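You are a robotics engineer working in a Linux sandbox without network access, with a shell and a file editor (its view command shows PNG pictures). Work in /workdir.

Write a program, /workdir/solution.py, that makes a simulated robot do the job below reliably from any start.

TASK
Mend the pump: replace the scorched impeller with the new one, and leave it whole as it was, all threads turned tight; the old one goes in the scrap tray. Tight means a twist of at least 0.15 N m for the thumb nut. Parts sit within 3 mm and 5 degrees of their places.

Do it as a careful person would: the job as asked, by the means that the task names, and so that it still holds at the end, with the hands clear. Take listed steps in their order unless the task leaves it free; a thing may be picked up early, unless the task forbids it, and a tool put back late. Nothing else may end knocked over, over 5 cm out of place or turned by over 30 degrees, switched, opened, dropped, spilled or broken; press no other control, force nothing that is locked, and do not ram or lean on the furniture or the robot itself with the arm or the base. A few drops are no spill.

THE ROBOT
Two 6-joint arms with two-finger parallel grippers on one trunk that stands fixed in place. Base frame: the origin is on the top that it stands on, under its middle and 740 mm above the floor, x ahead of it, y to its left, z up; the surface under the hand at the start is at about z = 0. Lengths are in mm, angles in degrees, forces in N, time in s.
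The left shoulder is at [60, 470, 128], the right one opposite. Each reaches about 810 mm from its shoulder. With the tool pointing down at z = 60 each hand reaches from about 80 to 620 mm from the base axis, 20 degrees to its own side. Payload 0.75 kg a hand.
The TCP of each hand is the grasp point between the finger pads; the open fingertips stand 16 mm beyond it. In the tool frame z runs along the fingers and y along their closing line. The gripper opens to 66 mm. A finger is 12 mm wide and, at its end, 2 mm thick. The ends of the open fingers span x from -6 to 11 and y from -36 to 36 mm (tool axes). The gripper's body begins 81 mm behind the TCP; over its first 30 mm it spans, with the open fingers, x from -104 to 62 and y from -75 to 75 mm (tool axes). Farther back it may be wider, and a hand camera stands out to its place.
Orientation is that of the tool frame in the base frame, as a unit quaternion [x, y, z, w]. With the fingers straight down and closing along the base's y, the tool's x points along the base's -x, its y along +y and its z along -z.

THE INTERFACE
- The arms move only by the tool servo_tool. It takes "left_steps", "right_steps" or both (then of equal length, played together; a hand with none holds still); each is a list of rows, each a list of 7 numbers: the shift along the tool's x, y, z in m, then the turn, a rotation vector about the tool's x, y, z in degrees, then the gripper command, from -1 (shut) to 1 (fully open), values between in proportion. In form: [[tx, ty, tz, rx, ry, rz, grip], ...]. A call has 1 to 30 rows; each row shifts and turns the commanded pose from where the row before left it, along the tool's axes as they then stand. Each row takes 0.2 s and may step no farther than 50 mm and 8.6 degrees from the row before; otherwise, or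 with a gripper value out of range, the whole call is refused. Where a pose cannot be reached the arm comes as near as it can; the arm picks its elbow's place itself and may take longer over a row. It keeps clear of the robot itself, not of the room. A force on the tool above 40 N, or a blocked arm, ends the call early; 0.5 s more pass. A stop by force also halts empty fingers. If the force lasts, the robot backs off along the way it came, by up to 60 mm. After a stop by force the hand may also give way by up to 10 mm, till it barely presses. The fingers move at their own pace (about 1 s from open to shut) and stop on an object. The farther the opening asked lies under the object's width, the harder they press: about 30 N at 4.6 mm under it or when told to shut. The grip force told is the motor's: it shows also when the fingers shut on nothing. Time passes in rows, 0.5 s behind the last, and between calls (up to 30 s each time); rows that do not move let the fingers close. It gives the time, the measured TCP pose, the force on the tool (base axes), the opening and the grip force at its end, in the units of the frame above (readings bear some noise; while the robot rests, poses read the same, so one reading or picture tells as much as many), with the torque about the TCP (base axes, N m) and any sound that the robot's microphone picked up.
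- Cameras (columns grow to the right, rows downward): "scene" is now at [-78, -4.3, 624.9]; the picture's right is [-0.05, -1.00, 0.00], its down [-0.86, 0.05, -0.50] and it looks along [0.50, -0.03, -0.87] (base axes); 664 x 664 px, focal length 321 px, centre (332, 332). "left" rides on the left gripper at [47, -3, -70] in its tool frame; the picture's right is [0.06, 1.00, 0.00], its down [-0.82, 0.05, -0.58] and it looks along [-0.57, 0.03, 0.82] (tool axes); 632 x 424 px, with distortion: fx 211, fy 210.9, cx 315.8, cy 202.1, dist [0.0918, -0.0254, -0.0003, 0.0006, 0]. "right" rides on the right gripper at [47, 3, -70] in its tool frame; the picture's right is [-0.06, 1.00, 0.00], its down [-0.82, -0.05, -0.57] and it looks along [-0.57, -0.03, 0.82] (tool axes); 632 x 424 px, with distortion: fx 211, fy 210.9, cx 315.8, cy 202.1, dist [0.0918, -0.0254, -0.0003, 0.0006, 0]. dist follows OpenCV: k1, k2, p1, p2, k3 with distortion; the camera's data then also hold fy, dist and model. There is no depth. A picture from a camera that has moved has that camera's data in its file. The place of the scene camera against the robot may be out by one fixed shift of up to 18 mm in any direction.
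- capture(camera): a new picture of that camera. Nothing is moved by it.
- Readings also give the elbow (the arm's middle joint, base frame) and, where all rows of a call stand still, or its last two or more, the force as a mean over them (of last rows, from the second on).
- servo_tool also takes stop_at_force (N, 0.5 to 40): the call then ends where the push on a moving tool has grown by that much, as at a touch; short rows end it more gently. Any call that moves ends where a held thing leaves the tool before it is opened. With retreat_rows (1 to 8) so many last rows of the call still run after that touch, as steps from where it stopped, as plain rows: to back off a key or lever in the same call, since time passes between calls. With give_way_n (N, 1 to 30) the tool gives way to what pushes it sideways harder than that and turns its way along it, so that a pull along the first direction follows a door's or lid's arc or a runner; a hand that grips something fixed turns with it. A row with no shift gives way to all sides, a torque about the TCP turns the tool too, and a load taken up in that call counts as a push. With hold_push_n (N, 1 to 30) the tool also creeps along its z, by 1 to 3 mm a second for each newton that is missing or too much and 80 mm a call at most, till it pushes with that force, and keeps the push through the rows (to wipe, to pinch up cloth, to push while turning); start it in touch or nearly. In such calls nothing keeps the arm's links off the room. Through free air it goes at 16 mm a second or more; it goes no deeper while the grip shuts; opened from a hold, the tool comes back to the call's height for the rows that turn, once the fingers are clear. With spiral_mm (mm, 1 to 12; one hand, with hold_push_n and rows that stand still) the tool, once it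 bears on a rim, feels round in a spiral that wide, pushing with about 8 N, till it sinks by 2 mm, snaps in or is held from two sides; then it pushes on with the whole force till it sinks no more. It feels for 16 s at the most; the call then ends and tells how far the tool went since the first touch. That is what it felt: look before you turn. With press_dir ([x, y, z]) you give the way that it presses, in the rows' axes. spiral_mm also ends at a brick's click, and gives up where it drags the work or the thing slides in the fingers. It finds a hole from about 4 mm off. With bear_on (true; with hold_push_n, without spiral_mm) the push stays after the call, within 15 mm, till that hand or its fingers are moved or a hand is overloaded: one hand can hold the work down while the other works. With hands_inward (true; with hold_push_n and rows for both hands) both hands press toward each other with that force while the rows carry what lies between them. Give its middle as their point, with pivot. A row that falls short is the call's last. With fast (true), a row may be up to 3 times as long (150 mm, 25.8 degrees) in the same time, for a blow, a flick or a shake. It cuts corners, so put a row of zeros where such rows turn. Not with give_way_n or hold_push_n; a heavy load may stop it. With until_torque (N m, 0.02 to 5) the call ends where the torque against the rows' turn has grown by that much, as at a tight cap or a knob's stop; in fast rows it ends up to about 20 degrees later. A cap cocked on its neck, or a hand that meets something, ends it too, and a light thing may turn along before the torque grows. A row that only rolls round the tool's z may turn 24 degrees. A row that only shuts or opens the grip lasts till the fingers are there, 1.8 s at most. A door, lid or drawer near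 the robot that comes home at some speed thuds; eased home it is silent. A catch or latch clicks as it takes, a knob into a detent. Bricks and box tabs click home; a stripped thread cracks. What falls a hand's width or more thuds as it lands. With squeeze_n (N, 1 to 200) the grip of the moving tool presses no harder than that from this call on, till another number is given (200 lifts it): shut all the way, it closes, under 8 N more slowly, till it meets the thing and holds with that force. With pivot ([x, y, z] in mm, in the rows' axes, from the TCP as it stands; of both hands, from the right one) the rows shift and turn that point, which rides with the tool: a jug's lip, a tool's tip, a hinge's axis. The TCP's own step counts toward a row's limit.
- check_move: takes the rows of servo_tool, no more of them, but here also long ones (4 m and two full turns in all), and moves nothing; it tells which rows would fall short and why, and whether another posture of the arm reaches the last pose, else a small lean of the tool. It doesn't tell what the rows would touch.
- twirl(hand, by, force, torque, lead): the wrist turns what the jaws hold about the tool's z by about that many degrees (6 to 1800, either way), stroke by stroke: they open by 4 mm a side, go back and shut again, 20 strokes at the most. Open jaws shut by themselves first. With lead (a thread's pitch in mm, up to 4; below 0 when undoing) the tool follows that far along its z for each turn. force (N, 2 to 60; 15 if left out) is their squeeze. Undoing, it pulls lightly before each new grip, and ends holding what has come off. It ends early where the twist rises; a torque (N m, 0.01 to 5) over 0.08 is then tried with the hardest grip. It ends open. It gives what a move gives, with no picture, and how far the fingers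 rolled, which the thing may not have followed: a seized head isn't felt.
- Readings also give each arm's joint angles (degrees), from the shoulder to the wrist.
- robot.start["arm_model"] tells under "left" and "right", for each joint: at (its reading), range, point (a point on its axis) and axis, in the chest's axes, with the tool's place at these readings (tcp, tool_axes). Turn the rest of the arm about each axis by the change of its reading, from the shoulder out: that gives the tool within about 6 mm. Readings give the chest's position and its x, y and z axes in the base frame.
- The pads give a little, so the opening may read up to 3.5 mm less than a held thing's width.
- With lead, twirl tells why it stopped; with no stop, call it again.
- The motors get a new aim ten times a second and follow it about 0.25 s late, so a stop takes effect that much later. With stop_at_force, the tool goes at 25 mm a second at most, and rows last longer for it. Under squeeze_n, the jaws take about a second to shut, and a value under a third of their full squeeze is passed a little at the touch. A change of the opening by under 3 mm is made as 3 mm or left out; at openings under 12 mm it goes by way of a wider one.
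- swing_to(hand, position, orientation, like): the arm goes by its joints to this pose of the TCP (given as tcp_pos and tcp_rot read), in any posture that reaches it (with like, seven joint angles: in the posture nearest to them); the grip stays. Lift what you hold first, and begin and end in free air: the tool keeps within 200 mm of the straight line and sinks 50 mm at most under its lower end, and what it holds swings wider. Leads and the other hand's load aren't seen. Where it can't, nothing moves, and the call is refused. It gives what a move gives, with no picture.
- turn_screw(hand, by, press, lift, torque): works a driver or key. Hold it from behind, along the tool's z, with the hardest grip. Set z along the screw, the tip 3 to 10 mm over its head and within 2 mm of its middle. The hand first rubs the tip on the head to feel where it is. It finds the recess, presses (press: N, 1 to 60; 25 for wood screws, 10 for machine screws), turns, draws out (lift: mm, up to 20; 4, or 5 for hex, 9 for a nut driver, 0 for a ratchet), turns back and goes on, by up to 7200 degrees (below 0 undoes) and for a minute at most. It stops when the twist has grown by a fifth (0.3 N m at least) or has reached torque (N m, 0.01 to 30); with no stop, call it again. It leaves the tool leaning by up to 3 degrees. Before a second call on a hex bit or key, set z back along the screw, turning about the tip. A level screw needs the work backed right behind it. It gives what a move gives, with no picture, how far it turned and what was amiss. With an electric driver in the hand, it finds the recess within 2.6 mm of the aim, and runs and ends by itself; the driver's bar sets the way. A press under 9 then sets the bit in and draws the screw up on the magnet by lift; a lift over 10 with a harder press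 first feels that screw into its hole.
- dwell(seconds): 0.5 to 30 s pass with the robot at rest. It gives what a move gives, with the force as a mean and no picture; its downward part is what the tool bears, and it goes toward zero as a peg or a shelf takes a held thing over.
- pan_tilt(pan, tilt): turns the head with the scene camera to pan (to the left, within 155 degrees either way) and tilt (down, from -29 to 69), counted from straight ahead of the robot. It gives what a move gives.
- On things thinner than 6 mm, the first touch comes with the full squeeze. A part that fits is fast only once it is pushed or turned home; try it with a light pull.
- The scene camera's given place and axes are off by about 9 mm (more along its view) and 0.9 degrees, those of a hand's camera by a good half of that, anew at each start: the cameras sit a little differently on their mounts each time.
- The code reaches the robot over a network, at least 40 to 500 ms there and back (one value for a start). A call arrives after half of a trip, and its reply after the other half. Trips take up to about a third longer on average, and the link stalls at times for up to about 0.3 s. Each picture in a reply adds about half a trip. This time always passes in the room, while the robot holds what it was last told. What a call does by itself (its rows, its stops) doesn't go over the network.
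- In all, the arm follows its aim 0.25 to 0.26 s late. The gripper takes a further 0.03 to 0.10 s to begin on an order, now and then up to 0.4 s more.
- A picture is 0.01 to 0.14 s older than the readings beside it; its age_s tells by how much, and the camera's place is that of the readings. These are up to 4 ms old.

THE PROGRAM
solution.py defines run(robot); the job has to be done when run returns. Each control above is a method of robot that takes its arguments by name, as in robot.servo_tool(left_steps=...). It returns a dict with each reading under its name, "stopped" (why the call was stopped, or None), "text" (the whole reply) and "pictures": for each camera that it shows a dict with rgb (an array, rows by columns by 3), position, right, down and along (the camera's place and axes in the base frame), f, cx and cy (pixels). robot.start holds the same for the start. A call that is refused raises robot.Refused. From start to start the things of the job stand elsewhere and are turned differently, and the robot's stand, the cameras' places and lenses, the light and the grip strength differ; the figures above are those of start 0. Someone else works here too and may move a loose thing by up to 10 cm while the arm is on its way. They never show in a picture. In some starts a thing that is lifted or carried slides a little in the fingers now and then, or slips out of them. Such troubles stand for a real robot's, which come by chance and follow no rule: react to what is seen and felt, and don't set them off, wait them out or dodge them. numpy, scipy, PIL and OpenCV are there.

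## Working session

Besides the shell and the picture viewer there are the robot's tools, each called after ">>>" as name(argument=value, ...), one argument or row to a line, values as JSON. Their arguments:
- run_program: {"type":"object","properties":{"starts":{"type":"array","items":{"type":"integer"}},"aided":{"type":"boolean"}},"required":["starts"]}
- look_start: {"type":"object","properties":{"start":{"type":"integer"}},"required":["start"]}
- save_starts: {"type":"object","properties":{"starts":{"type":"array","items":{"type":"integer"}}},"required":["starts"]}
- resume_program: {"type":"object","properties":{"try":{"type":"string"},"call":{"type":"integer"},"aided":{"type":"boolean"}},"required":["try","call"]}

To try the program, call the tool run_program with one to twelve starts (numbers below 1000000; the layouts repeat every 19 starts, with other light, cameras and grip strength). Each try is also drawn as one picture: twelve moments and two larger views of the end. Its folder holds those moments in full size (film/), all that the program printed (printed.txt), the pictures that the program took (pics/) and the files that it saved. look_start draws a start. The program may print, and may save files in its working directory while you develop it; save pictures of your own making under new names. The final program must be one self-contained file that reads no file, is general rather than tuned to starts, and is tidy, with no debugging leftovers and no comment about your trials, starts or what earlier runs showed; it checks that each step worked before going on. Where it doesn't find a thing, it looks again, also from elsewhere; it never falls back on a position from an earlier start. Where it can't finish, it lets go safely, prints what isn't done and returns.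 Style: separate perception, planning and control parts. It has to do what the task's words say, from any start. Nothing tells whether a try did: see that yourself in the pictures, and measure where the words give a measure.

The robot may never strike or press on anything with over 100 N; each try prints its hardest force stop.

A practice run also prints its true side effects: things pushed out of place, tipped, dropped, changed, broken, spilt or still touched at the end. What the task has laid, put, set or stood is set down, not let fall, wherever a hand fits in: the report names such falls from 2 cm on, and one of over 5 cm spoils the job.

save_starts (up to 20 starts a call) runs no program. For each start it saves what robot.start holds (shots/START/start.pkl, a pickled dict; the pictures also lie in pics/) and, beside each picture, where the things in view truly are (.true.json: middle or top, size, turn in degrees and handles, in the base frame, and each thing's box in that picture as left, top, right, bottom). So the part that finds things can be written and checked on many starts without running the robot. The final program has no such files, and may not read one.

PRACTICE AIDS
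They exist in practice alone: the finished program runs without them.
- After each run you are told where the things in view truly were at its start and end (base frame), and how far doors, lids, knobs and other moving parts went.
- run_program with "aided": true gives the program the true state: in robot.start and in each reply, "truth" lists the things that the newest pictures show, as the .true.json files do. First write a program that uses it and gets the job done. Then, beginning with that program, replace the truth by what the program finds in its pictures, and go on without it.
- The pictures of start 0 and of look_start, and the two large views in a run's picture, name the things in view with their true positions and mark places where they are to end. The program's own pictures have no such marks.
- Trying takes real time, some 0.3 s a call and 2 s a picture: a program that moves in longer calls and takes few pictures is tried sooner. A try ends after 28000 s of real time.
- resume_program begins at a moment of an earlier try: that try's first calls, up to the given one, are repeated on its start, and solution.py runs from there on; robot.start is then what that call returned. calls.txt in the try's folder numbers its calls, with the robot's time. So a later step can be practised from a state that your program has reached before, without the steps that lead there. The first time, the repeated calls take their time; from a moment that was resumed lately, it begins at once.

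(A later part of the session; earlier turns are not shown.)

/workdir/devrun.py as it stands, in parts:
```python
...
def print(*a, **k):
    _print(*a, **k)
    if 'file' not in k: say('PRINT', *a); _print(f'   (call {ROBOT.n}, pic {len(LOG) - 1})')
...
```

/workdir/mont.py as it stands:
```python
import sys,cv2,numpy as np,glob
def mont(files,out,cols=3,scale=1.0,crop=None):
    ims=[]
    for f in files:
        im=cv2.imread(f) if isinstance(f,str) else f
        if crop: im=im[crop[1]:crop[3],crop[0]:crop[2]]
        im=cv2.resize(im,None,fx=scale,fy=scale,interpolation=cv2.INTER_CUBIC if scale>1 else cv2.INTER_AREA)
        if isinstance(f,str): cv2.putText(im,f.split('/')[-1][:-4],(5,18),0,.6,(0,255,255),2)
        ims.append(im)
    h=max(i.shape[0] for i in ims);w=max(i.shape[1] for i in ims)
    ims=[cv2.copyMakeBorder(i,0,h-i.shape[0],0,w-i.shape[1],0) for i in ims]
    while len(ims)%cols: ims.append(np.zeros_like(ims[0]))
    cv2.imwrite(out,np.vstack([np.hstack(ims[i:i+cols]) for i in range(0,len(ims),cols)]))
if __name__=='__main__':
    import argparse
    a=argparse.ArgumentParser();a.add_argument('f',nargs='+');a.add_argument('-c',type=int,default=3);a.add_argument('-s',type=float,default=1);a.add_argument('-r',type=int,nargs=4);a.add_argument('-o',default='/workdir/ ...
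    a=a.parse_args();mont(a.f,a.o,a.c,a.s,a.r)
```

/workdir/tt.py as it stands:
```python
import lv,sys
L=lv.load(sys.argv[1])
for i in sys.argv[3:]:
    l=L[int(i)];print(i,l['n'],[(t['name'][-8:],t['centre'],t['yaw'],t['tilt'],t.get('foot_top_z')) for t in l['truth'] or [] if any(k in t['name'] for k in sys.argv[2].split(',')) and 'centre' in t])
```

>>> resume_program(
  try="036_start69",
  call=528,
  aided=true,
)

```text
start 69: the program ran to its end; ended at 1040 s after 184 calls; force stops 0; side effects: none; picture: runs/041_start69/film.png
truly, at the start (base frame, mm): pump housing middle [273.0, 20.0, 113.0], turned -90.0 degrees; new impeller middle [221.0, 175.0, 20.0], turned -66.0 degrees; thumb nut middle [327.0, 20.0, 118.0], turned -90.0 degrees; thumb nut middle [259.0, 64.0, 118.0], turned -90.0 degrees; thumb nut middle [259.0, -23.0, 118.0], turned -90.0 degrees; scorched impeller middle [279.0, 20.0, 98.0], turned -90.0 degrees; pump scrap top [281.0, -195.0, 15.0], turned -90.0 degrees; scrap tray middle [281.0, -195.0, 25.0], turned -90.0 degrees; pump motor middle [280.0, 20.0, 67.0], turned -90.0 degrees; pump job board middle [341.0, 20.0, 17.0], turned -90.0 degrees; pump leaflet middle [611.0, -250.0, 133.0], turned -90.0 degrees
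truly, at the end (base frame, mm): pump housing middle [275.0, 19.0, 113.0], turned -91.0 degrees; new impeller middle [280.0, 19.0, 98.0], turned -91.0 degrees; thumb nut middle [328.0, 18.0, 118.0], turned 86.0 degrees; thumb nut middle [286.0, 213.0, 18.0], turned -173.0 degrees; thumb nut middle [255.0, 272.0, 18.0], turned 41.0 degrees; scorched impeller middle [280.0, -195.0, 24.0], turned -90.0 degrees; pump scrap top [281.0, -195.0, 15.0], turned -90.0 degrees; pump motor middle [281.0, 19.0, 67.0], turned -91.0 degrees; pump job board middle [341.0, 20.0, 17.0], turned -90.0 degrees; scrap tray middle [281.0, -195.0, 25.0], turned -90.0 degrees; pump leaflet middle [611.0, -250.0, 133.0], turned -90.0 degrees
RESUMING 036_start69 8
8 tighten nut 1 call 528 | the thumb nut slipped out of the fingers; trying again
   (call 549, pic 3)
DONE 1039.7 283
   (call 712, pic 42)
```

```bash
cd /workdir; ls runs | tail -7; grep -v "    colour\|  push" runs/040_start70/trace.txt | cut -c1-175 | tail -n +8 | head -120
```

```text
036_start77
036_start78
037_start76
038_start73
039_start74
040_start70
041_start69
[430 t644 p0] CLOSE_IN
[431 t649 p0]   follow 8 l tip [370.9  179.71  72.15] F[-0.6 -0.3  1.2] gap 41.6 err [-0.09  0.53  0.51] j [43. 16. 96.  1. 66. 73.]
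[431 t649 p0]   settle 0 [-0.09  0.53  0.51 -0.45 -0.07  0.41] [-0.6 -0.3  1.2]
[432 t649 p1]     track housing 0.85 256 [-0.37 -0.6  -0.32 -0.01 -0.04 -0.12]
[433 t652 p1]   follow 8 l tip [370.28 177.71  41.92] F[0.1 0.3 1.4] gap 41.6 err [-0.58 -0.96  0.59] j [43. 18. 99.  1. 61. 73.]
[439 t657 p1]   settle 6 [-0.05  0.02  0.4   0.04  0.03  0.01] [-1.3  1.5 -0.1]
[441 t657 p2]     track housing 0.88 234 [-0.5  -0.03  0.42  0.04  0.01  0.05]
[442 t659 p2]   roll 1 (0, 0) True twist 0.03 l tip [371.01 178.91  41.83] F[-0.9  0.1  0.7] gap 25.0
[443 t660 p2]   follow 5 l tip [370.61 178.7   67.44] F[ 0.1 -0.3 -2.4] gap 25.0 err [-0.32 -0.27 -4.38] j [43. 17. 96.  0. 66. 73.]
[444 t660 p3]     track housing 0.91 217 [ 0.18 -0.03  0.02  0.05 -0.01 -0.01]
[444 t660 p3] INSERT
[445 t663 p3]   follow 9 l tip [301.59  60.43 168.8 ] F[-1.3  3.7 -3. ] gap 25.0 err [ 0.33  1.57 -2.36] j [60. 23. 67. -0. 89. 69.]
[445 t663 p3] INJECT ('drop', 7, 0.8) [301.18  60.63 138.75]
[446 t665 p3]   roll 1 (0, 30.0) True twist 0.0 l tip [301.39  59.82 168.62] F[-0.3  1.5 -0.1] gap 30.0
[447 t666 p3] PRINT the housing slipped out of the fingers; trying again
[447 t666 p3] RECOVER
[449 t668 p3]   roll 1 (0, 30.0) True twist 0.0 l tip [301.5   60.59 165.53] F[ 1.2 -1.   0.6] gap 30.0
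[450 t671 p3]   follow 12 l tip [302.46  59.39 210.73] F[-2.   4.7 -2.6] gap 30.0 err [ 0.91 -1.19  0.2 ] j [60. 24. 57. -0. 98. 68.]
[450 t671 p3] PICK_UP
[450 t671 p3] ENGAGE
[450 t671 p3] REST
[451 t685 p3]   roll 1 (0, 42) True twist -0.01 l tip [303.2   58.61 210.93] F[-0.4  2.4 -0.9] gap 42.0
[452 t687 p3]   follow 9 l tip [317.23  86.28 107.41] F[ 2.5 -3.6 -0.7] gap 42.0 err [ 1.46  0.65 -0.11] j [43. 16. 95. 33. 65. 89.]
[453 t687 p4]     find housing 0.61 72 [ 508.81   -8.38   58.94  -73.81 -118.26   30.55]
[453 t687 p4] ENGAGE
[453 t687 p4] REST
[454 t696 p4]   follow 22 l tip [434.25 -24.54  92.64] F[-5.4  5.4 22.4] gap 42.0 err [-1.65 -5.8  32.53] j [ 72.  52.  57. -71.  75.  97.]
[455 t696 p5]     track housing 0.24 61 [ -0.67 -19.48   3.76  -0.48  -1.84  -1.25]
[455 t696 p5]     find housing 0.51 137 [473.04 -26.72  16.57  25.89  16.7   99.55]
[455 t696 p5] SEARCH
[455 t696 p5] REST
[456 t706 p5]   follow 28 l tip [269.3  390.15 228.43] F[ 0.8 -0.5 -0.9] gap 42.0 err [-0.77  0.37 -1.58] j [ 19. -27. 113.   2.  93.  20.]
[456 t706 p5] REST
[457 t706 p6] ENGAGE
[457 t706 p6] REST
[458 t709 p6]   follow 11 l tip [279.33 188.88 181.01] F[-2.3  1.4 -1.1] gap 42.0 err [-0.48 -1.39 -2.99] j [52. -1. 98.  1. 82.  8.]
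[459 t709 p7]     track housing 0.71 126 [-2.33 -1.4   1.03 -1.02 -2.99 -2.24]
[459 t709 p7]     find housing 0.69 185 [ 267.09  190.79   63.09 -135.86   50.19  -28.51]
[459 t709 p7] ENGAGE
[459 t709 p7] REST
[460 t716 p7]   follow 11 l tip [269.3  390.55 230.53] F[ 0.2  0.1 -1.2] gap 42.0 err [-0.76  0.8   0.53] j [ 19. -27. 112.   2.  93.  20.]
[461 t717 p7]   roll 1 (0, 42) True twist -0.01 r tip [ 266.1  -391.16  239.33] F[-0.5 -0.2 -0.2] gap 41.8
[462 t722 p7]   follow 19 r tip [453.98 -83.99  98.88] F[-2.6 -2.1  0.4] gap 41.8 err [-2.2   0.78 -4.28] j [ 36.  19. 107.  87.  24. -70.]
[463 t722 p8]     track housing 0.64 146 [-22.16  10.76  -8.67  -1.97   4.12  -0.27]
[463 t722 p8]     find housing 0.52 138 [477.37   2.36  22.21  10.05  15.93  91.55]
[463 t722 p8] ENGAGE
[463 t722 p8] REST
[464 t735 p8]   follow 19 r tip [ 270.67 -393.07  230.7 ] F[-0.6 -0.9 -2. ] gap 41.8 err [ 0.38 -3.26  0.69] j [ 23. -27. 113.  -2.  91.  20.]
[465 t741 p8]   follow 21 l tip [448.51  91.72  65.79] F[-1.9  1.   1.4] gap 42.0 err [-1.32 -3.18 -5.16] j [  28.   29.  115.  121.   54. -104.]
[466 t741 p9]     track housing 0.34 94 [ 6.1  10.09 21.81  0.57 -0.28  0.3 ]
[466 t741 p9]     find housing 0.63 119 [ 387.97 -286.84  -10.24    0.82    2.81 -167.74]
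[466 t741 p9]     find housing 0.65 126 [462.3    0.14  -1.82  23.42   5.27 147.28]
[466 t741 p9] SEARCH
[466 t741 p9] REST
[467 t753 p9]   follow 21 l tip [270.38 388.99 228.5 ] F[ 0.3  0.2 -1.1] gap 42.0 err [ 0.33 -0.74 -1.5 ] j [ 19. -27. 113.   2.  93.  20.]
[467 t753 p9] REST
[468 t753 p10] ENGAGE
[468 t753 p10] REST
[469 t756 p10]   follow 11 l tip [278.84 189.64 181.53] F[-2.7  1.7 -1.6] gap 42.0 err [-0.94 -0.79 -2.47] j [52. -1. 97.  0. 83.  7.]
[470 t756 p11]     track housing 0.69 124 [ 4.51  1.53  4.52  2.26 -1.58  0.02]
[470 t756 p11]     find housing 0.86 230 [266.9  190.51  62.84 134.69 102.19  59.86]
[470 t756 p11] ENGAGE
[470 t756 p11] REST
[471 t766 p11]   follow 16 l tip [281.06 278.2  110.27] F[ 2.3 -1.3 -1.2] gap 42.0 err [-2.26 -1.96  2.75] j [  5. -11. 142.  62.  66.  26.]
[472 t766 p12]     track housing 0.8 214 [ 6.39  9.1  -3.49  1.72 -1.14  2.  ]
[472 t766 p12]     find housing 0.55 81 [ 285.73  147.54   61.81 -128.11  -64.9   -22.71]
[472 t766 p12]     find housing 0.8 215 [ 273.28  199.63   59.38 -132.27 -103.58  -62.72]
[472 t766 p12] SEARCH
[472 t766 p12] REST
[473 t776 p12]   follow 12 l tip [270.01 388.79 230.82] F[ 0.9  0.1 -0.8] gap 42.0 err [-0.06 -0.92  0.82] j [ 20. -27. 112.   2.  93.  20.]
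[473 t776 p12] REST
[474 t776 p13] ENGAGE
[474 t776 p13] REST
[475 t780 p13]   follow 11 l tip [279.07 188.63 180.72] F[-1.9  3.6 -1.7] gap 42.0 err [-0.8  -1.79 -3.28] j [52. -1. 97.  0. 83.  8.]
[476 t780 p14]     track housing 0.86 229 [-0.07  0.7   0.01  0.19 -0.04 -0.04]
[476 t780 p14]     find housing 0.86 228 [266.83 191.21  62.85 134.8  102.1   60.11]
[476 t780 p14] ENGAGE
[476 t780 p14] REST
[477 t790 p14]   follow 16 l tip [281.07 279.35 108.5 ] F[2.1 0.2 0.3] gap 42.0 err [-2.22 -1.36  0.7 ] j [  5. -11. 142.  61.  66.  26.]
[478 t790 p15]     track housing 0.8 218 [ 6.33  8.54 -3.79  1.63 -1.17  1.92]
[478 t790 p15]     find housing 0.68 191 [ 273.22  199.62   58.93 -134.36   47.49  -28.01]
[478 t790 p15] ENGAGE
[478 t790 p15] REST
[479 t799 p15]   follow 1 l tip [284.48 288.02 106.6 ] F[ 3.1 -1.  -1.6] gap 42.0 err [-1.31 -0.34 -0.32] j [  3. -13. 143.  61.  64.  26.]
[480 t799 p16]     track housing 0.79 222 [-0.01  0.29 -0.51  0.07  0.1  -0.01]
[480 t799 p16]     find housing 0.68 158 [ 270.85  152.43   62.48 -131.13  -59.75  -20.4 ]
[480 t799 p16] CLOSE_IN
[481 t808 p16]   follow 8 l tip [287.92 267.11  83.48] F[-1.3 -0.6  0.7] gap 42.0 err [-0.1  -1.92 -1.31] j [  4.   1. 141.  69.  68.  14.]
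[482 t809 p16]   settle 1 [ 0.32 -0.71 -0.69 -0.17  0.35 -0.45] [ 1.7 -1.7 -1.9]
[483 t809 p17]     track housing 0.78 220 [-1.14 -0.68 -1.29  0.19  0.02  0.06]
[484 t811 p17]   follow 8 l tip [282.93 242.78  67.63] F[0.  0.4 2. ] gap 42.0 err [-1.28 -0.18 -0.2 ] j [ 10.   3. 143.  75.  63.  11.]
[486 t813 p17]   settle 2 [-0.19 -0.12 -0.12 -0.09 -0.14 -0.04] [-0.3 -0.9 -0.5]
[488 t814 p18]     track housing 0.73 191 [-0.86 -0.63  0.65  0.15  0.11 -0.05]
[489 t815 p18]   roll 1 (0, 0) True twist -0.01 l tip [284.   242.77  67.92] F[ 0.5 -0.6 -0.2] gap 14.0
[490 t817 p18]   follow 5 l tip [285.28 243.87  99.58] F[-0.1 -0.6 -2.8] gap 14.0 err [1.31 1.09 1.68] j [ 10.  -3. 141.  71.  65.  19.]
[491 t817 p19]     track housing 0.73 171 [ 0.04 -0.01  0.15 -0.11 -0.11  0.09]
[491 t817 p19] PARK
[491 t817 p19] parking [371.03 179.62  11.  ]
[493 t826 p19]   follow 24 l tip [334.86 177.93  96.37] F[-0.9 -2.3 -1.9] gap 14.0 err [-1.22 -1.5   1.61] j [ 76.  12. 132. -89.  66. 143.]
[494 t826 p20]     track housing 0.6 140 [ 0.28  0.02 -0.06  0.1   0.02 -0.09]
[494 t826 p20]     track housing 0.6 141 [ 0.54  0.01 -0.06  0.12  0.06 -0.16]
[494 t826 p20]     track housing 0.6 141 [-4.13  0.05  1.68  0.12  0.06 -0.17]
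[494 t826 p20]     track housing 0.6 141 [-8.9   0.1   3.42  0.11  0.05 -0.14]
[494 t826 p20]     track housing 0.43 101 [-7.68 -0.99  5.58  0.47 -0.3  -0.91]
[494 t826 p20]     track housing 0.43 102 [-11.1   -1.72   6.89   0.27  -1.03  -0.23]
[494 t826 p20]     track housing 0.38 93 [-9.79 -4.45  8.17 -1.57  0.59  1.11]
[494 t826 p20] SET_DOWN
[495 t828 p20]   follow 5 l tip [335.91 179.71  73.68] F[-0.6  0.4  1.2] gap 14.0 err [ 0.36  0.29 -1.22] j [ 76.  16. 132. -91.  66. 148.]
[510 t841 p20] PRINT the housing finds nothing to stand on; trying again
[510 t841 p20] RECOVER
[511 t844 p20]   follow 12 l tip [338.31 177.81  82.69] F[ 0.8  0.6 -2. ] gap 14.0 err [ 1.58 -2.01  1.1 ] j [ 76.  15. 132. -91.  66. 146.]
[511 t844 p20] PARK
[511 t844 p20] parking [371.03 179.62  11.  ]
[512 t845 p20]   follow 2 l tip [337.68 177.45  96.02] F[ 0.8 -2.9 -2.6] gap 14.0 err [ 2.13 -1.99  1.11] j [ 76.  12. 131. -89.  66. 143.]
[513 t845 p21]     track housing 0.18 42 [-0.79 -0.08 -0.57 -0.52  1.39  0.24]
[513 t845 p21]     track housing 0.37 83 [ 1.98  1.94  9.44 -0.58 -1.53 -1.57]
[513 t845 p21]     track housing 0.37 83 [-0.12 -1.25 10.55  0.34 -2.9   2.22]
[513 t845 p21]     track housing 0.35 77 [-5.15  0.41 12.3   0.11 -2.66 -0.1 ]
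[513 t845 p21]     track housing 0.37 84 [-0.31 -3.42 14.42 -0.78 -1.93  1.38]
[513 t845 p21]     track housing 0.35 82 [ 0.83 -4.49 14.92 -0.64 -1.7   0.74]
```

```bash
cd /workdir; python lv.py 040_start70 4 5 8 9 20 21 -c 3; python tt.py 040_start70 housing 4 20 21 24; grep "  push" runs/040_start70/trace.txt | cut -c1-150 | head -16
```

```text
4 453 [(' housing', [280.0, 202.0, 38.0], 159.0, 141, [-34.0, 109.0])]
20 494 [(' housing', [390.0, 180.0, 96.0], 90.0, 19, [48.0, 145.0])]
21 513 [(' housing', [393.0, 181.0, 104.0], 91.0, 10, [64.0, 144.0])]
24 522 [(' housing', [391.0, 183.0, 103.0], 91.0, 10, [63.0, 144.0])]
[496 t829 p20]   push [ 0.   0.  -2.5] [0 0 0] l tip [335.87 179.89  71.56] F[-0.2  0.   1.8] gap 14.0
[497 t830 p20]   push [ 0.   0.  -2.5] [0 0 0] l tip [336.58 180.28  68.6 ] F[-0.9  0.3  1.4] gap 14.0
[498 t831 p20]   push [ 0.   0.  -2.5] [0 0 0] l tip [336.46 180.28  67.77] F[-1.2  0.8  0.1] gap 14.0
[499 t832 p20]   push [ 0.   0.  -2.5] [0 0 0] l tip [336.47 180.17  64.57] F[-0.6  0.9  0.3] gap 14.0
[500 t832 p20]   push [ 0.   0.  -2.5] [0 0 0] l tip [336.65 180.27  61.88] F[0.1 0.8 1.5] gap 14.0
[501 t833 p20]   push [ 0.   0.  -2.5] [0 0 0] l tip [336.46 180.6   58.95] F[ 0.4  0.9 -0.2] gap 14.0
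[502 t834 p20]   push [ 0.   0.  -2.5] [0 0 0] l tip [336.54 180.63  56.35] F[0.3 0.7 2.3] gap 14.0
[503 t835 p20]   push [ 0.   0.  -2.5] [0 0 0] l tip [336.54 180.53  54.04] F[ 0.6 -0.2  0.8] gap 14.0
[504 t836 p20]   push [ 0.   0.  -2.5] [0 0 0] l tip [336.69 179.95  52.08] F[-0.2  2.   2.4] gap 14.0
[505 t836 p20]   push [ 0.   0.  -2.5] [0 0 0] l tip [336.66 179.88  49.72] F[-1.   1.7  2.9] gap 14.0
[506 t837 p20]   push [ 0.   0.  -2.5] [0 0 0] l tip [336.8  179.71  47.49] F[-1.2  1.4  2.8] gap 14.0
[507 t838 p20]   push [ 0.   0.  -2.5] [0 0 0] l tip [336.51 179.83  44.  ] F[-1.6  2.2  1.9] gap 14.0
[508 t839 p20]   push [ 0.   0.  -2.5] [0 0 0] l tip [336.6  179.66  41.5 ] F[-0.6  1.   3.2] gap 14.0
[509 t840 p20]   push [ 0.   0.  -2.5] [0 0 0] l tip [336.6  179.85  39.2 ] F[-0.4  1.3  2.4] gap 14.0
[510 t841 p20]   push [ 0.   0.  -2.5] [0 0 0] l tip [336.7  179.85  36.51] F[-0.2  1.3  3.2] gap 14.0
```

View /workdir/v/a.png

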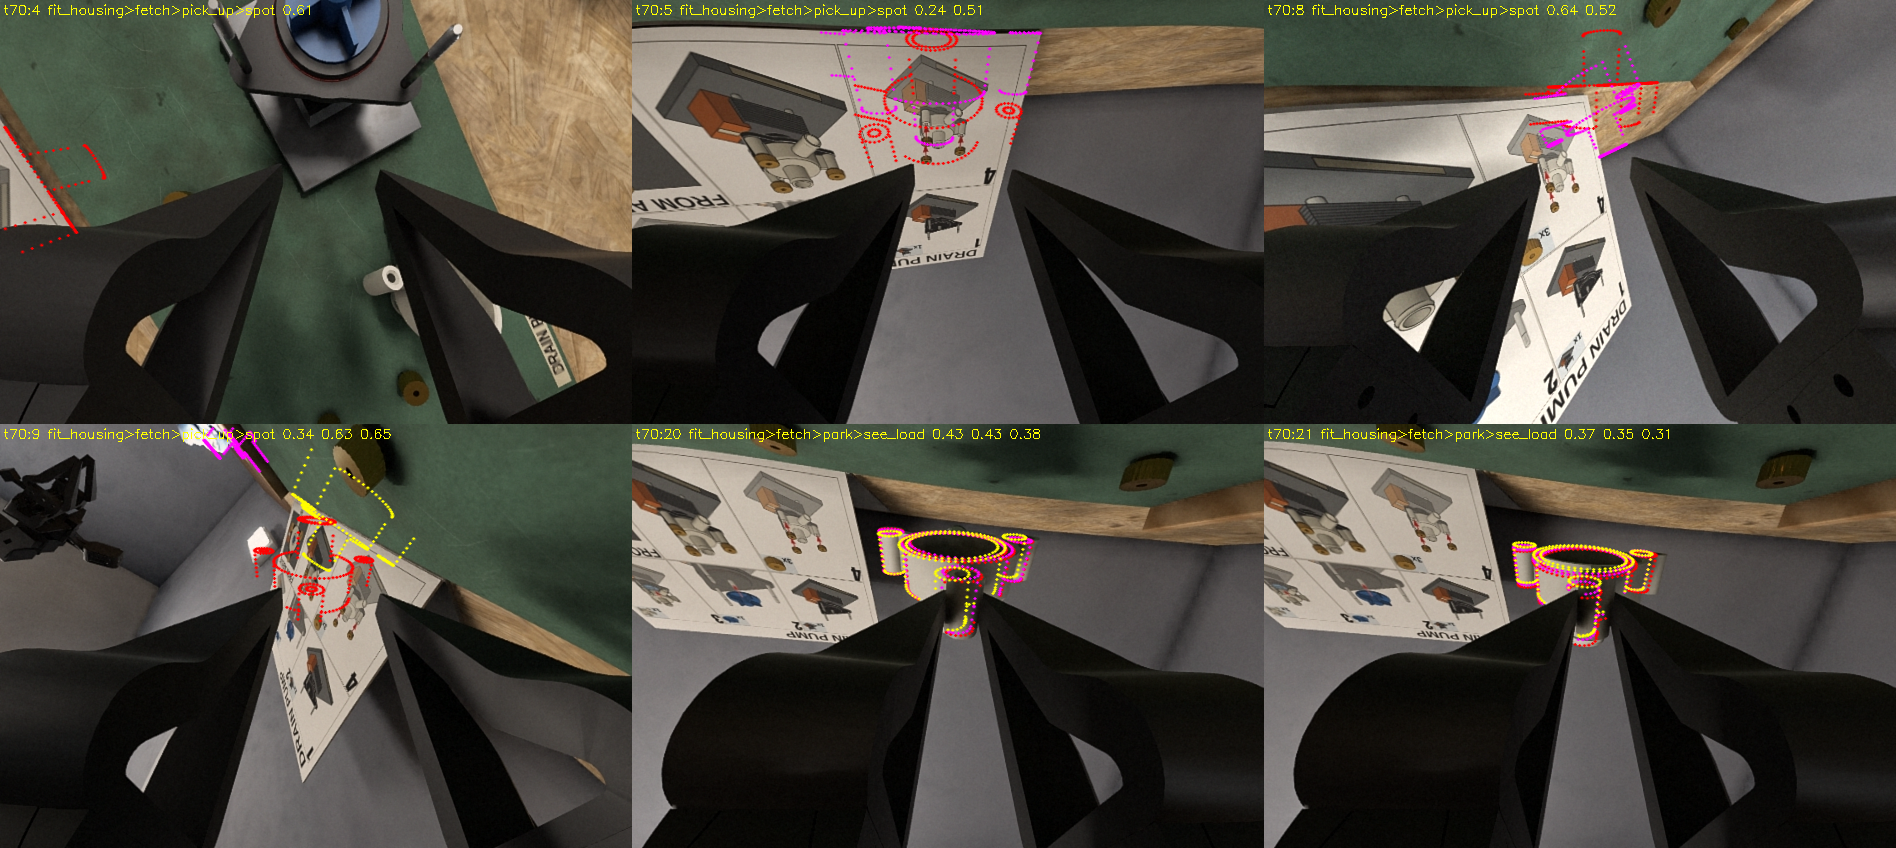

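```bash
cd /workdir; awk '/INJECT/{f=1} f' runs/039_start74/trace.txt | grep -v "    colour\|  push\|REST\|ENGAGE" | cut -c1-165 | head -70
```

```text
[339 t585 p7] INJECT ('drop', 5, 0.7) [285.15 -96.29  97.65]
[340 t586 p7]   roll 1 (0, 47.7) True twist 0.02 r tip [285.47 -96.76  98.18] F[ 1.3  2.5 -0.2] gap 47.8
[341 t588 p7] PRINT the scorched impeller slipped out of the fingers; trying again
[341 t588 p7] RECOVER
[343 t590 p7]   roll 1 (0, 47.7) True twist -0.01 r tip [285.98 -96.86  98.67] F[-0.4  0.2  0.1] gap 47.2
[344 t593 p7]   follow 12 r tip [285.47 -96.35 146.46] F[-0.2  0.5 -1.4] gap 47.2 err [-0.58  0.39  2.78] j [ 56.  13.  84.   4.  83. -35.]
[344 t593 p7] SEARCH
[345 t597 p7]   follow 16 r tip [ 267.03 -389.99  232.94] F[-0.2  0.4 -1. ] gap 47.2 err [-3.22 -0.34  2.93] j [ 15. -25. 110.   3.  98.  15.]
[347 t602 p8]   follow 16 r tip [ 282.48 -102.99  104.47] F[-1.9 -2.6 -0.8] gap 47.2 err [-3.6   1.82 -0.53] j [56. 14. 91.  4. 77. 10.]
[348 t602 p9]     track scorched impeller 0.86 118 [-0.13 -0.13  0.36  0.08 -0.06 -0.05]
[348 t602 p9]     find scorched impeller 0.86 118 [285.24 -96.22   8.81  -0.1   -0.13 179.67]
[348 t602 p9] PICK_UP
[349 t604 p9]   roll 1 (0, 52) True twist 0.0 r tip [ 282.61 -102.33  104.55] F[ 0.8 -1.   0.1] gap 52.2
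[350 t609 p9]   follow 20 r tip [284.13 -95.2   58.18] F[-2.3 -2.3 -0.4] gap 52.2 err [-1.07  1.1   0.37] j [ 57.  18.  94.   4.  69. 145.]
[351 t609 p10]     track scorched impeller 0.79 108 [ 0.01  0.05  0.13 -0.1   0.01 -0.  ]
[351 t609 p10]     find scorched impeller 0.79 108 [285.12 -97.21   8.49   0.01   0.15 179.14]
[351 t609 p10] CLOSE_IN
[352 t621 p10]   follow 7 r tip [286.68 -97.35  31.79] F[-0.3  1.2  1.3] gap 52.2 err [ 1.57 -0.2   0.3 ] j [ 56.  21.  97.   5.  65. 145.]
[353 t622 p10]   settle 1 [-0.04  0.13 -0.09 -0.1  -0.   -0.03] [-0.1 -0.2 -1.6]
[354 t622 p11]     track scorched impeller 0.8 107 [ 0.35  0.87  1.51  0.38 -0.36 -0.17]
[354 t622 p11]     track scorched impeller 0.79 106 [-0.02 -0.1  -0.21  0.08 -0.09 -0.01]
[355 t624 p11]   follow 6 r tip [286.02 -96.55  11.57] F[0.7 0.3 1.5] gap 52.2 err [ 0.67 -0.03  0.28] j [ 56.  23.  98.   5.  62. 145.]
[357 t626 p11]   settle 2 [-0.14  0.06  0.36 -0.15  0.51  0.16] [-1.2 -0.5 -0.7]
[359 t627 p12]     track scorched impeller 0.77 102 [ 0.42 -0.05  0.07  0.16 -0.33 -0.07]
[359 t627 p12]     track scorched impeller 0.75 100 [-0.03 -0.01 -0.03  0.1  -0.1   0.02]
[360 t629 p12]   roll 1 (0, 0) True twist -0.01 r tip [285.6  -95.61  12.25] F[ 0.5 -0.2  0.4] gap 42.4
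[361 t630 p12]   follow 5 r tip [287.19 -94.08  41.87] F[ 0.6  0.6 -2.5] gap 42.4 err [ 1.5   1.49 -0.38] j [ 56.  20.  95.   4.  66. 145.]
[362 t630 p13]     track scorched impeller 0.79 99 [-0.28 -0.02  0.02 -0.19 -0.37 -0.13]
[363 t633 p13]   follow 7 r tip [ 288.95 -183.19   64.35] F[1.4 2.7 0.7] gap 42.4 err [1.38 2.63 1.66] j [ 48.   6. 111.   4.  65. 136.]
[364 t633 p14]     track scorched impeller 0.8 101 [ 0.01 -0.16 -0.28 -0.16 -0.08  0.06]
[364 t633 p14]     track scrap tray 0.8 43 [-4.75  1.27 -7.56 -0.07  0.06 -2.33]
[364 t633 p14] SET_DOWN
[365 t635 p14] REPLY stopped in row 5 (right hand): the held thing left the tool; the commanded pose is now the measured one ['stopped in row 5 (right hand): the hel
[365 t635 p14] PRINT the scorched impeller slipped out of the fingers; trying again
[365 t635 p14] RECOVER
[367 t637 p14]   roll 1 (0, 25.7) True twist -0.03 r tip [ 285.89 -182.75   50.76] F[-0.5 -0.5 -1.1] gap 26.0
[368 t640 p14]   follow 12 r tip [ 285.08 -183.31   97.97] F[ 0.2  0.2 -2.5] gap 26.0 err [-0.9  -0.68  2.21] j [ 48.   3. 108.   4.  71. 136.]
[368 t640 p14] SEARCH
[369 t644 p14]   follow 18 r tip [ 268.93 -390.56  230.34] F[ 1.1  0.4 -2.3] gap 26.0 err [-1.32 -0.75  0.34] j [ 15. -25. 110.   2.  98.  16.]
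[371 t648 p15]   follow 13 r tip [ 283.88 -185.9   104.06] F[-1.9 -1.8 -0.8] gap 26.0 err [-2.22  0.4  -0.94] j [ 49.   3. 107.   4.  73.   2.]
[372 t648 p16]     track scorched impeller 0.8 110 [-0.28 -0.32  1.1   0.07 -0.01 -0.09]
[372 t648 p16]     find scorched impeller 0.8 110 [ 280.61 -180.67   13.57    0.04   -0.07   97.16]
[372 t648 p16] PRINT DONE 648.2 79
```

```bash
cd /workdir; awk '/INJECT/{f=1} /INSERT/{if(f)exit} f' runs/041_start69/trace.txt | grep "find\|follow\|PRINT\|[A-Z_]\{4,\}" | grep -v "REST\|ENGAGE" | cut -c1-165 | head -70; echo; awk '/INJECT/{f=1} f' runs/037_start76/trace.txt | grep "find\|follow\|PRINT\|[A-Z_]\{4,\}" | grep -v "REST\|ENGAGE" | cut -c1-165 | head -50
```

```text
[547 t783 p3] INJECT ('drop', 8, 0.6) [368.4   37.55 138.89]
[548 t784 p3] REPLY None ['heard: thud']
[549 t786 p3] PRINT the thumb nut slipped out of the fingers; trying again
[549 t786 p3] RECOVER
[552 t790 p3]   follow 7 l tip [368.86  36.58 177.21] F[-3.3  4.3 -2.8] gap 27.1 err [ 0.26 -0.05  4.98] j [ 55.  44.  29.  -0. 108.  98.]
[552 t790 p3] PICK_UP
[555 t808 p3]   follow 30 l tip [384.02  44.7   59.03] F[-4.4  5.  -0.8] gap 32.0 err [ 2.09 -0.19  5.71] j [  42.   52.   42.   27.   99. -111.]
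[556 t808 p4]     find thumb nut 0.96 74 [370.26  34.74  13.89  -1.75  -0.22   1.78]
[556 t808 p4] CLOSE_IN
[557 t819 p4]   follow 8 l tip [371.22  37.14  30.12] F[ 4.3 -4.9  0.7] gap 32.0 err [-0.91  0.49 -3.53] j [  43.   51.   51.   28.   91. -113.]
[561 t823 p5]   follow 5 l tip [365.78  32.96  24.43] F[ 0.9 -0.7  0.4] gap 32.0 err [ 0.58 -0.93  4.92] j [  44.   51.   51.   28.   90. -112.]
[570 t832 p6]   follow 5 l tip [363.91  35.65  40.22] F[ 0.1  0.1 -2.2] gap 21.4 err [-0.73  1.05 -8.58] j [  44.   50.   49.   28.   94. -110.]
[571 t832 p7] PARK
[572 t836 p7]   follow 14 l tip [427.48  57.82  41.42] F[ 4.9 -3.7 -0.7] gap 21.4 err [-0.2   0.33 -6.9 ] j [ 38.  44.  60.  29.  78. -94.]
[573 t836 p8] SET_DOWN
[574 t838 p8]   follow 3 l tip [428.09  58.13  28.67] F[ 1.5 -0.8  1.2] gap 21.4 err [0.25 0.8  0.31] j [ 38.  44.  62.  29.  76. -95.]
[583 t848 p8]   follow 7 l tip [426.91  59.54  56.73] F[ 0.6 -0.5 -1.3] gap 32.3 err [-0.65  0.55 -1.78] j [ 37.  42.  61.  29.  78. -94.]
[584 t848 p9]     find thumb nut 0.96 70 [431.98  61.93  12.01  -1.68  -0.57  33.89]
[584 t848 p9] PICK_UP
[585 t852 p9]   follow 5 l tip [430.39  60.98  61.52] F[-2.8  3.3 -0.5] gap 32.3 err [-0.8  -1.88  3.52] j [ 48.  44.  50.   0.  85. -74.]
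[586 t852 p10]     find thumb nut 0.86 62 [430.62  64.14  12.31  -0.6    0.29  66.75]
[586 t852 p10] CLOSE_IN
[587 t856 p10]   follow 8 l tip [431.24  64.89  34.32] F[ 1.  -0.2  0. ] gap 32.3 err [0.61 0.54 2.02] j [ 48.  46.  52.  -0.  83. -71.]
[590 t859 p11]   follow 5 l tip [429.19  65.25  17.12] F[-1.7  1.3  1.1] gap 32.3 err [-1.83  0.19  0.11] j [ 48.  48.  53.  -0.  82. -71.]
[599 t868 p12]   follow 5 l tip [430.7   66.08  39.41] F[ 0.3 -0.5 -1.9] gap 20.8 err [-0.54  0.23 -7.72] j [ 48.  48.  48.  -1.  87. -71.]

[277 t518 p3] INJECT ('drop', 4, 0.4) [304.1   60.81 141.18]
[279 t521 p3] PRINT the housing slipped out of the fingers; trying again
[279 t521 p3] RECOVER
[282 t526 p3]   follow 12 l tip [304.5   62.27 219.76] F[-3.4  3.7 -2.8] gap 30.0 err [-0.18  0.03  2.14] j [60. 24. 56. -2. 99. 69.]
[282 t526 p3] PICK_UP
[284 t541 p3]   follow 9 l tip [319.31  88.13 110.58] F[ 3.  -2.6 -0.2] gap 42.0 err [0.19 0.38 3.  ] j [44. 16. 94. 31. 64. 91.]
[285 t541 p4]     find housing 0.62 147 [292.42  91.04  62.58  43.97 -97.46  99.78]
[285 t541 p4] SEARCH
[286 t549 p4]   follow 17 l tip [267.78 390.29 231.76] F[ 0.1 -1.2 -1.6] gap 42.0 err [-2.45  0.71  1.75] j [ 21. -28. 113.   0.  92.  21.]
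[288 t552 p5]   follow 10 l tip [284.87 209.6  183.34] F[-1.2  3.  -1.6] gap 42.0 err [-0.16  0.45 -0.66] j [ 51.  -3. 100.  -2.  82.   6.]
[289 t552 p6]     find housing 0.88 231 [274.02 207.48  64.49 149.07  75.11  56.09]
[290 t561 p6]   follow 14 l tip [321.35 283.34 112.07] F[ 3.5 -0.6 -0.1] gap 42.0 err [-0.65 -0.9   1.6 ] j [  7.   5. 120.  47.  79.  24.]
[291 t561 p7]     find housing 0.61 153 [ 288.45  161.23   64.83  -65.86 -141.06  -47.12]
[291 t561 p7] CLOSE_IN
[292 t570 p7]   follow 9 l tip [306.26 266.33  86.16] F[0.8 0.5 1.3] gap 42.0 err [-0.7  -1.06  0.19] j [ 11.   7. 123.  48.  76.  26.]
[296 t574 p8]   follow 8 l tip [297.45 246.71  66.73] F[1.4 0.1 1.8] gap 42.0 err [ 0.18  0.42 -0.88] j [ 14.   9. 125.  51.  70.  25.]
[301 t580 p9]   follow 5 l tip [297.28 246.5   98.68] F[ 0.3  1.1 -2.9] gap 14.0 err [0.11 0.51 0.91] j [ 15.   4. 123.  49.  74.  29.]
[302 t580 p10] PARK
[304 t590 p10]   follow 22 l tip [343.11 181.66 105.54] F[ 0.5 -3.1 -1.8] gap 14.0 err [-0.22 -1.8   2.31] j [ 76.  15. 132. -94.  72. 146.]
[305 t590 p11] SET_DOWN
[306 t593 p11]   follow 5 l tip [343.3  181.95  83.34] F[-0.9 -0.5 -0.2] gap 14.0 err [ 0.54 -1.41  0.12] j [ 76.  19. 132. -95.  72. 150.]
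[324 t612 p11]   follow 10 l tip [343.19 179.34 110.65] F[-0.7  0.4 -2.5] gap 42.0 err [-0.06 -1.6   1.79] j [ 76.  14. 132. -95.  72. 146.]
[325 t612 p12]     find housing 0.55 132 [474.52 186.26  49.26 176.49 -31.62  -7.95]
[325 t612 p12] PICK_UP
[326 t621 p12]   follow 14 l tip [415.69 124.56  76.93] F[ 0.6 -0.4  1.5] gap 42.0 err [ 0.4  -0.52 -1.42] j [ 62.  41.  69. -45.  91. 113.]
[327 t621 p13]     find housing 0.46 93 [386.96 249.99  77.68 112.57 -96.54 -14.56]
[327 t621 p13]     find housing 0.75 118 [ 458.8   158.48   69.99  -42.1  -144.28   11.74]
[327 t621 p13] SEARCH
[328 t633 p13]   follow 23 l tip [268.82 389.88 231.05] F[-0.4  0.1 -2. ] gap 42.0 err [-1.35  0.07  1.05] j [ 22. -28. 113.  -1.  92.  22.]
[330 t636 p14]   follow 11 l tip [370.81 215.65 181.64] F[-2.3  3.  -2.4] gap 42.0 err [-0.37  0.79 -2.36] j [40.  7. 87. -2. 85. 41.]
[331 t636 p15]     find housing 0.83 251 [373.75 229.55  11.82   0.22  -0.79 166.22]
[332 t645 p15]   follow 28 l tip [374.47 228.26  99.55] F[ 2.8 -2.8 -0.5] gap 42.0 err [ 0.52 -0.43 -0.27] j [  39.   10.  100.   -2.   69. -154.]
[333 t645 p16]     find housing 0.89 281 [373.45 227.7   12.05   1.23  -0.52 165.94]
[333 t645 p16] CLOSE_IN
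[334 t650 p16]   follow 7 l tip [374.33 226.55  70.84] F[-0.7  0.2  1.6] gap 42.0 err [ 0.13 -0.68 -1.2 ] j [  39.   12.  102.   -1.   65. -155.]
[336 t653 p17]   follow 8 l tip [373.9  226.88  41.16] F[ 0.4 -1.3  1.3] gap 42.0 err [-0.22 -0.34 -0.72] j [  39.   15.  105.   -2.   60. -155.]
[340 t658 p18]   follow 5 l tip [373.04 226.48  69.24] F[-0.1 -0.2 -2.2] gap 25.0 err [-0.41 -0.19 -1.11] j [  39.   13.  102.   -1.   66. -155.]
[341 t658 p19] PARK
[342 t660 p19]   follow 3 l tip [374.45 183.53  70.33] F[-2.1  1.7 -0.9] gap 25.0 err [-0.53  0.06 -1.3 ] j [  43.   17.   95.   -2.   67. -137.]
[343 t660 p20] SET_DOWN
[344 t662 p20]   follow 4 l tip [374.82 183.4   51.43] F[ 0.  -0.4 -0.1] gap 25.0 err [-0.12 -0.07 -0.18] j [  43.   18.   97.   -2.   64. -136.]
[352 t671 p20]   follow 10 l tip [376.79 182.69  98.95] F[ 0.6  0.4 -2.2] gap 42.0 err [ 0.33 -0.21  0.3 ] j [  43.   15.   92.   -2.   72. -136.]
[353 t671 p21]     find housing 0.91 286 [ 375.98  183.77   11.51   -1.1     0.48 -179.92]
[353 t671 p21] PRINT DONE 671.2 168
```

```bash
cd /workdir; cat > t40.py <<'EOF'
import glob,re,collections,numpy as np
D=collections.defaultdict(list)
for f in sorted(glob.glob('runs/0[23][0-9]_*/trace.txt')):
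    txt=open(f).read()
    if 'trying again' in txt: txt=txt[:txt.index('trying again')]
    for m in re.finditer(r'find ([a-z ]+) ([\d.]+) (\d+) \[.*\n(?:.*colour ([\d.]+))?',txt):
        D[m[1]].append((float(m[2]),int(m[3]),float(m[4] or -1),f[5:-10]))
for k,v in D.items():
    s=np.array([x[0] for x in v]);print(k,len(v),np.percentile(s,[0,1,5,25,50]).round(2),sorted(v)[:6])
EOF
python t40.py
```

```text
thumb nut 177 [0.68 0.72 0.79 0.86 0.9 ] [(0.68, 49, 0.84, '026_start62'), (0.72, 50, 0.59, '026_start62'), (0.72, 52, 0.8, '021_start4'), (0.73, 52, 0.88, '022_start36'), (0.75, 52, 0.49, '026_start62'), (0.75, 53, 0.8, '023_start46')]
housing 57 [0.44 0.45 0.64 0.78 0.83] [(0.44, 124, -1.0, '021_start4'), (0.46, 70, -1.0, '021_start1'), (0.5, 145, -1.0, '021_start1'), (0.67, 197, 0.71, '023_start43'), (0.72, 211, 0.79, '022_start36'), (0.72, 215, 0.7, '023_start51')]
scorched impeller 38 [0.46 0.54 0.71 0.79 0.82] [(0.46, 51, -1.0, '021_start0'), (0.68, 76, 0.23, '021_start18'), (0.71, 101, 0.85, '023_start51'), (0.74, 101, 0.83, '026_start66'), (0.74, 108, 0.76, '023_start49'), (0.77, 86, 0.68, '022_start29')]
scrap tray 9 [0.83 0.83 0.83 0.85 0.9 ] [(0.83, 30, 0.58, '022_start29'), (0.84, 38, 0.48, '022_start35'), (0.85, 40, 0.75, '021_start18'), (0.89, 31, 0.61, '022_start29'), (0.9, 26, 0.7, '022_start35'), (0.9, 28, 0.66, '022_start35')]
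new impeller 74 [0.68 0.68 0.73 0.86 0.88] [(0.68, 19, -1.0, '026_start55'), (0.68, 77, 0.76, '021_start2'), (0.72, 104, 0.97, '023_start51'), (0.73, 98, 0.93, '026_start61'), (0.73, 103, 0.94, '023_start43'), (0.74, 83, 0.86, '022_start20')]
```

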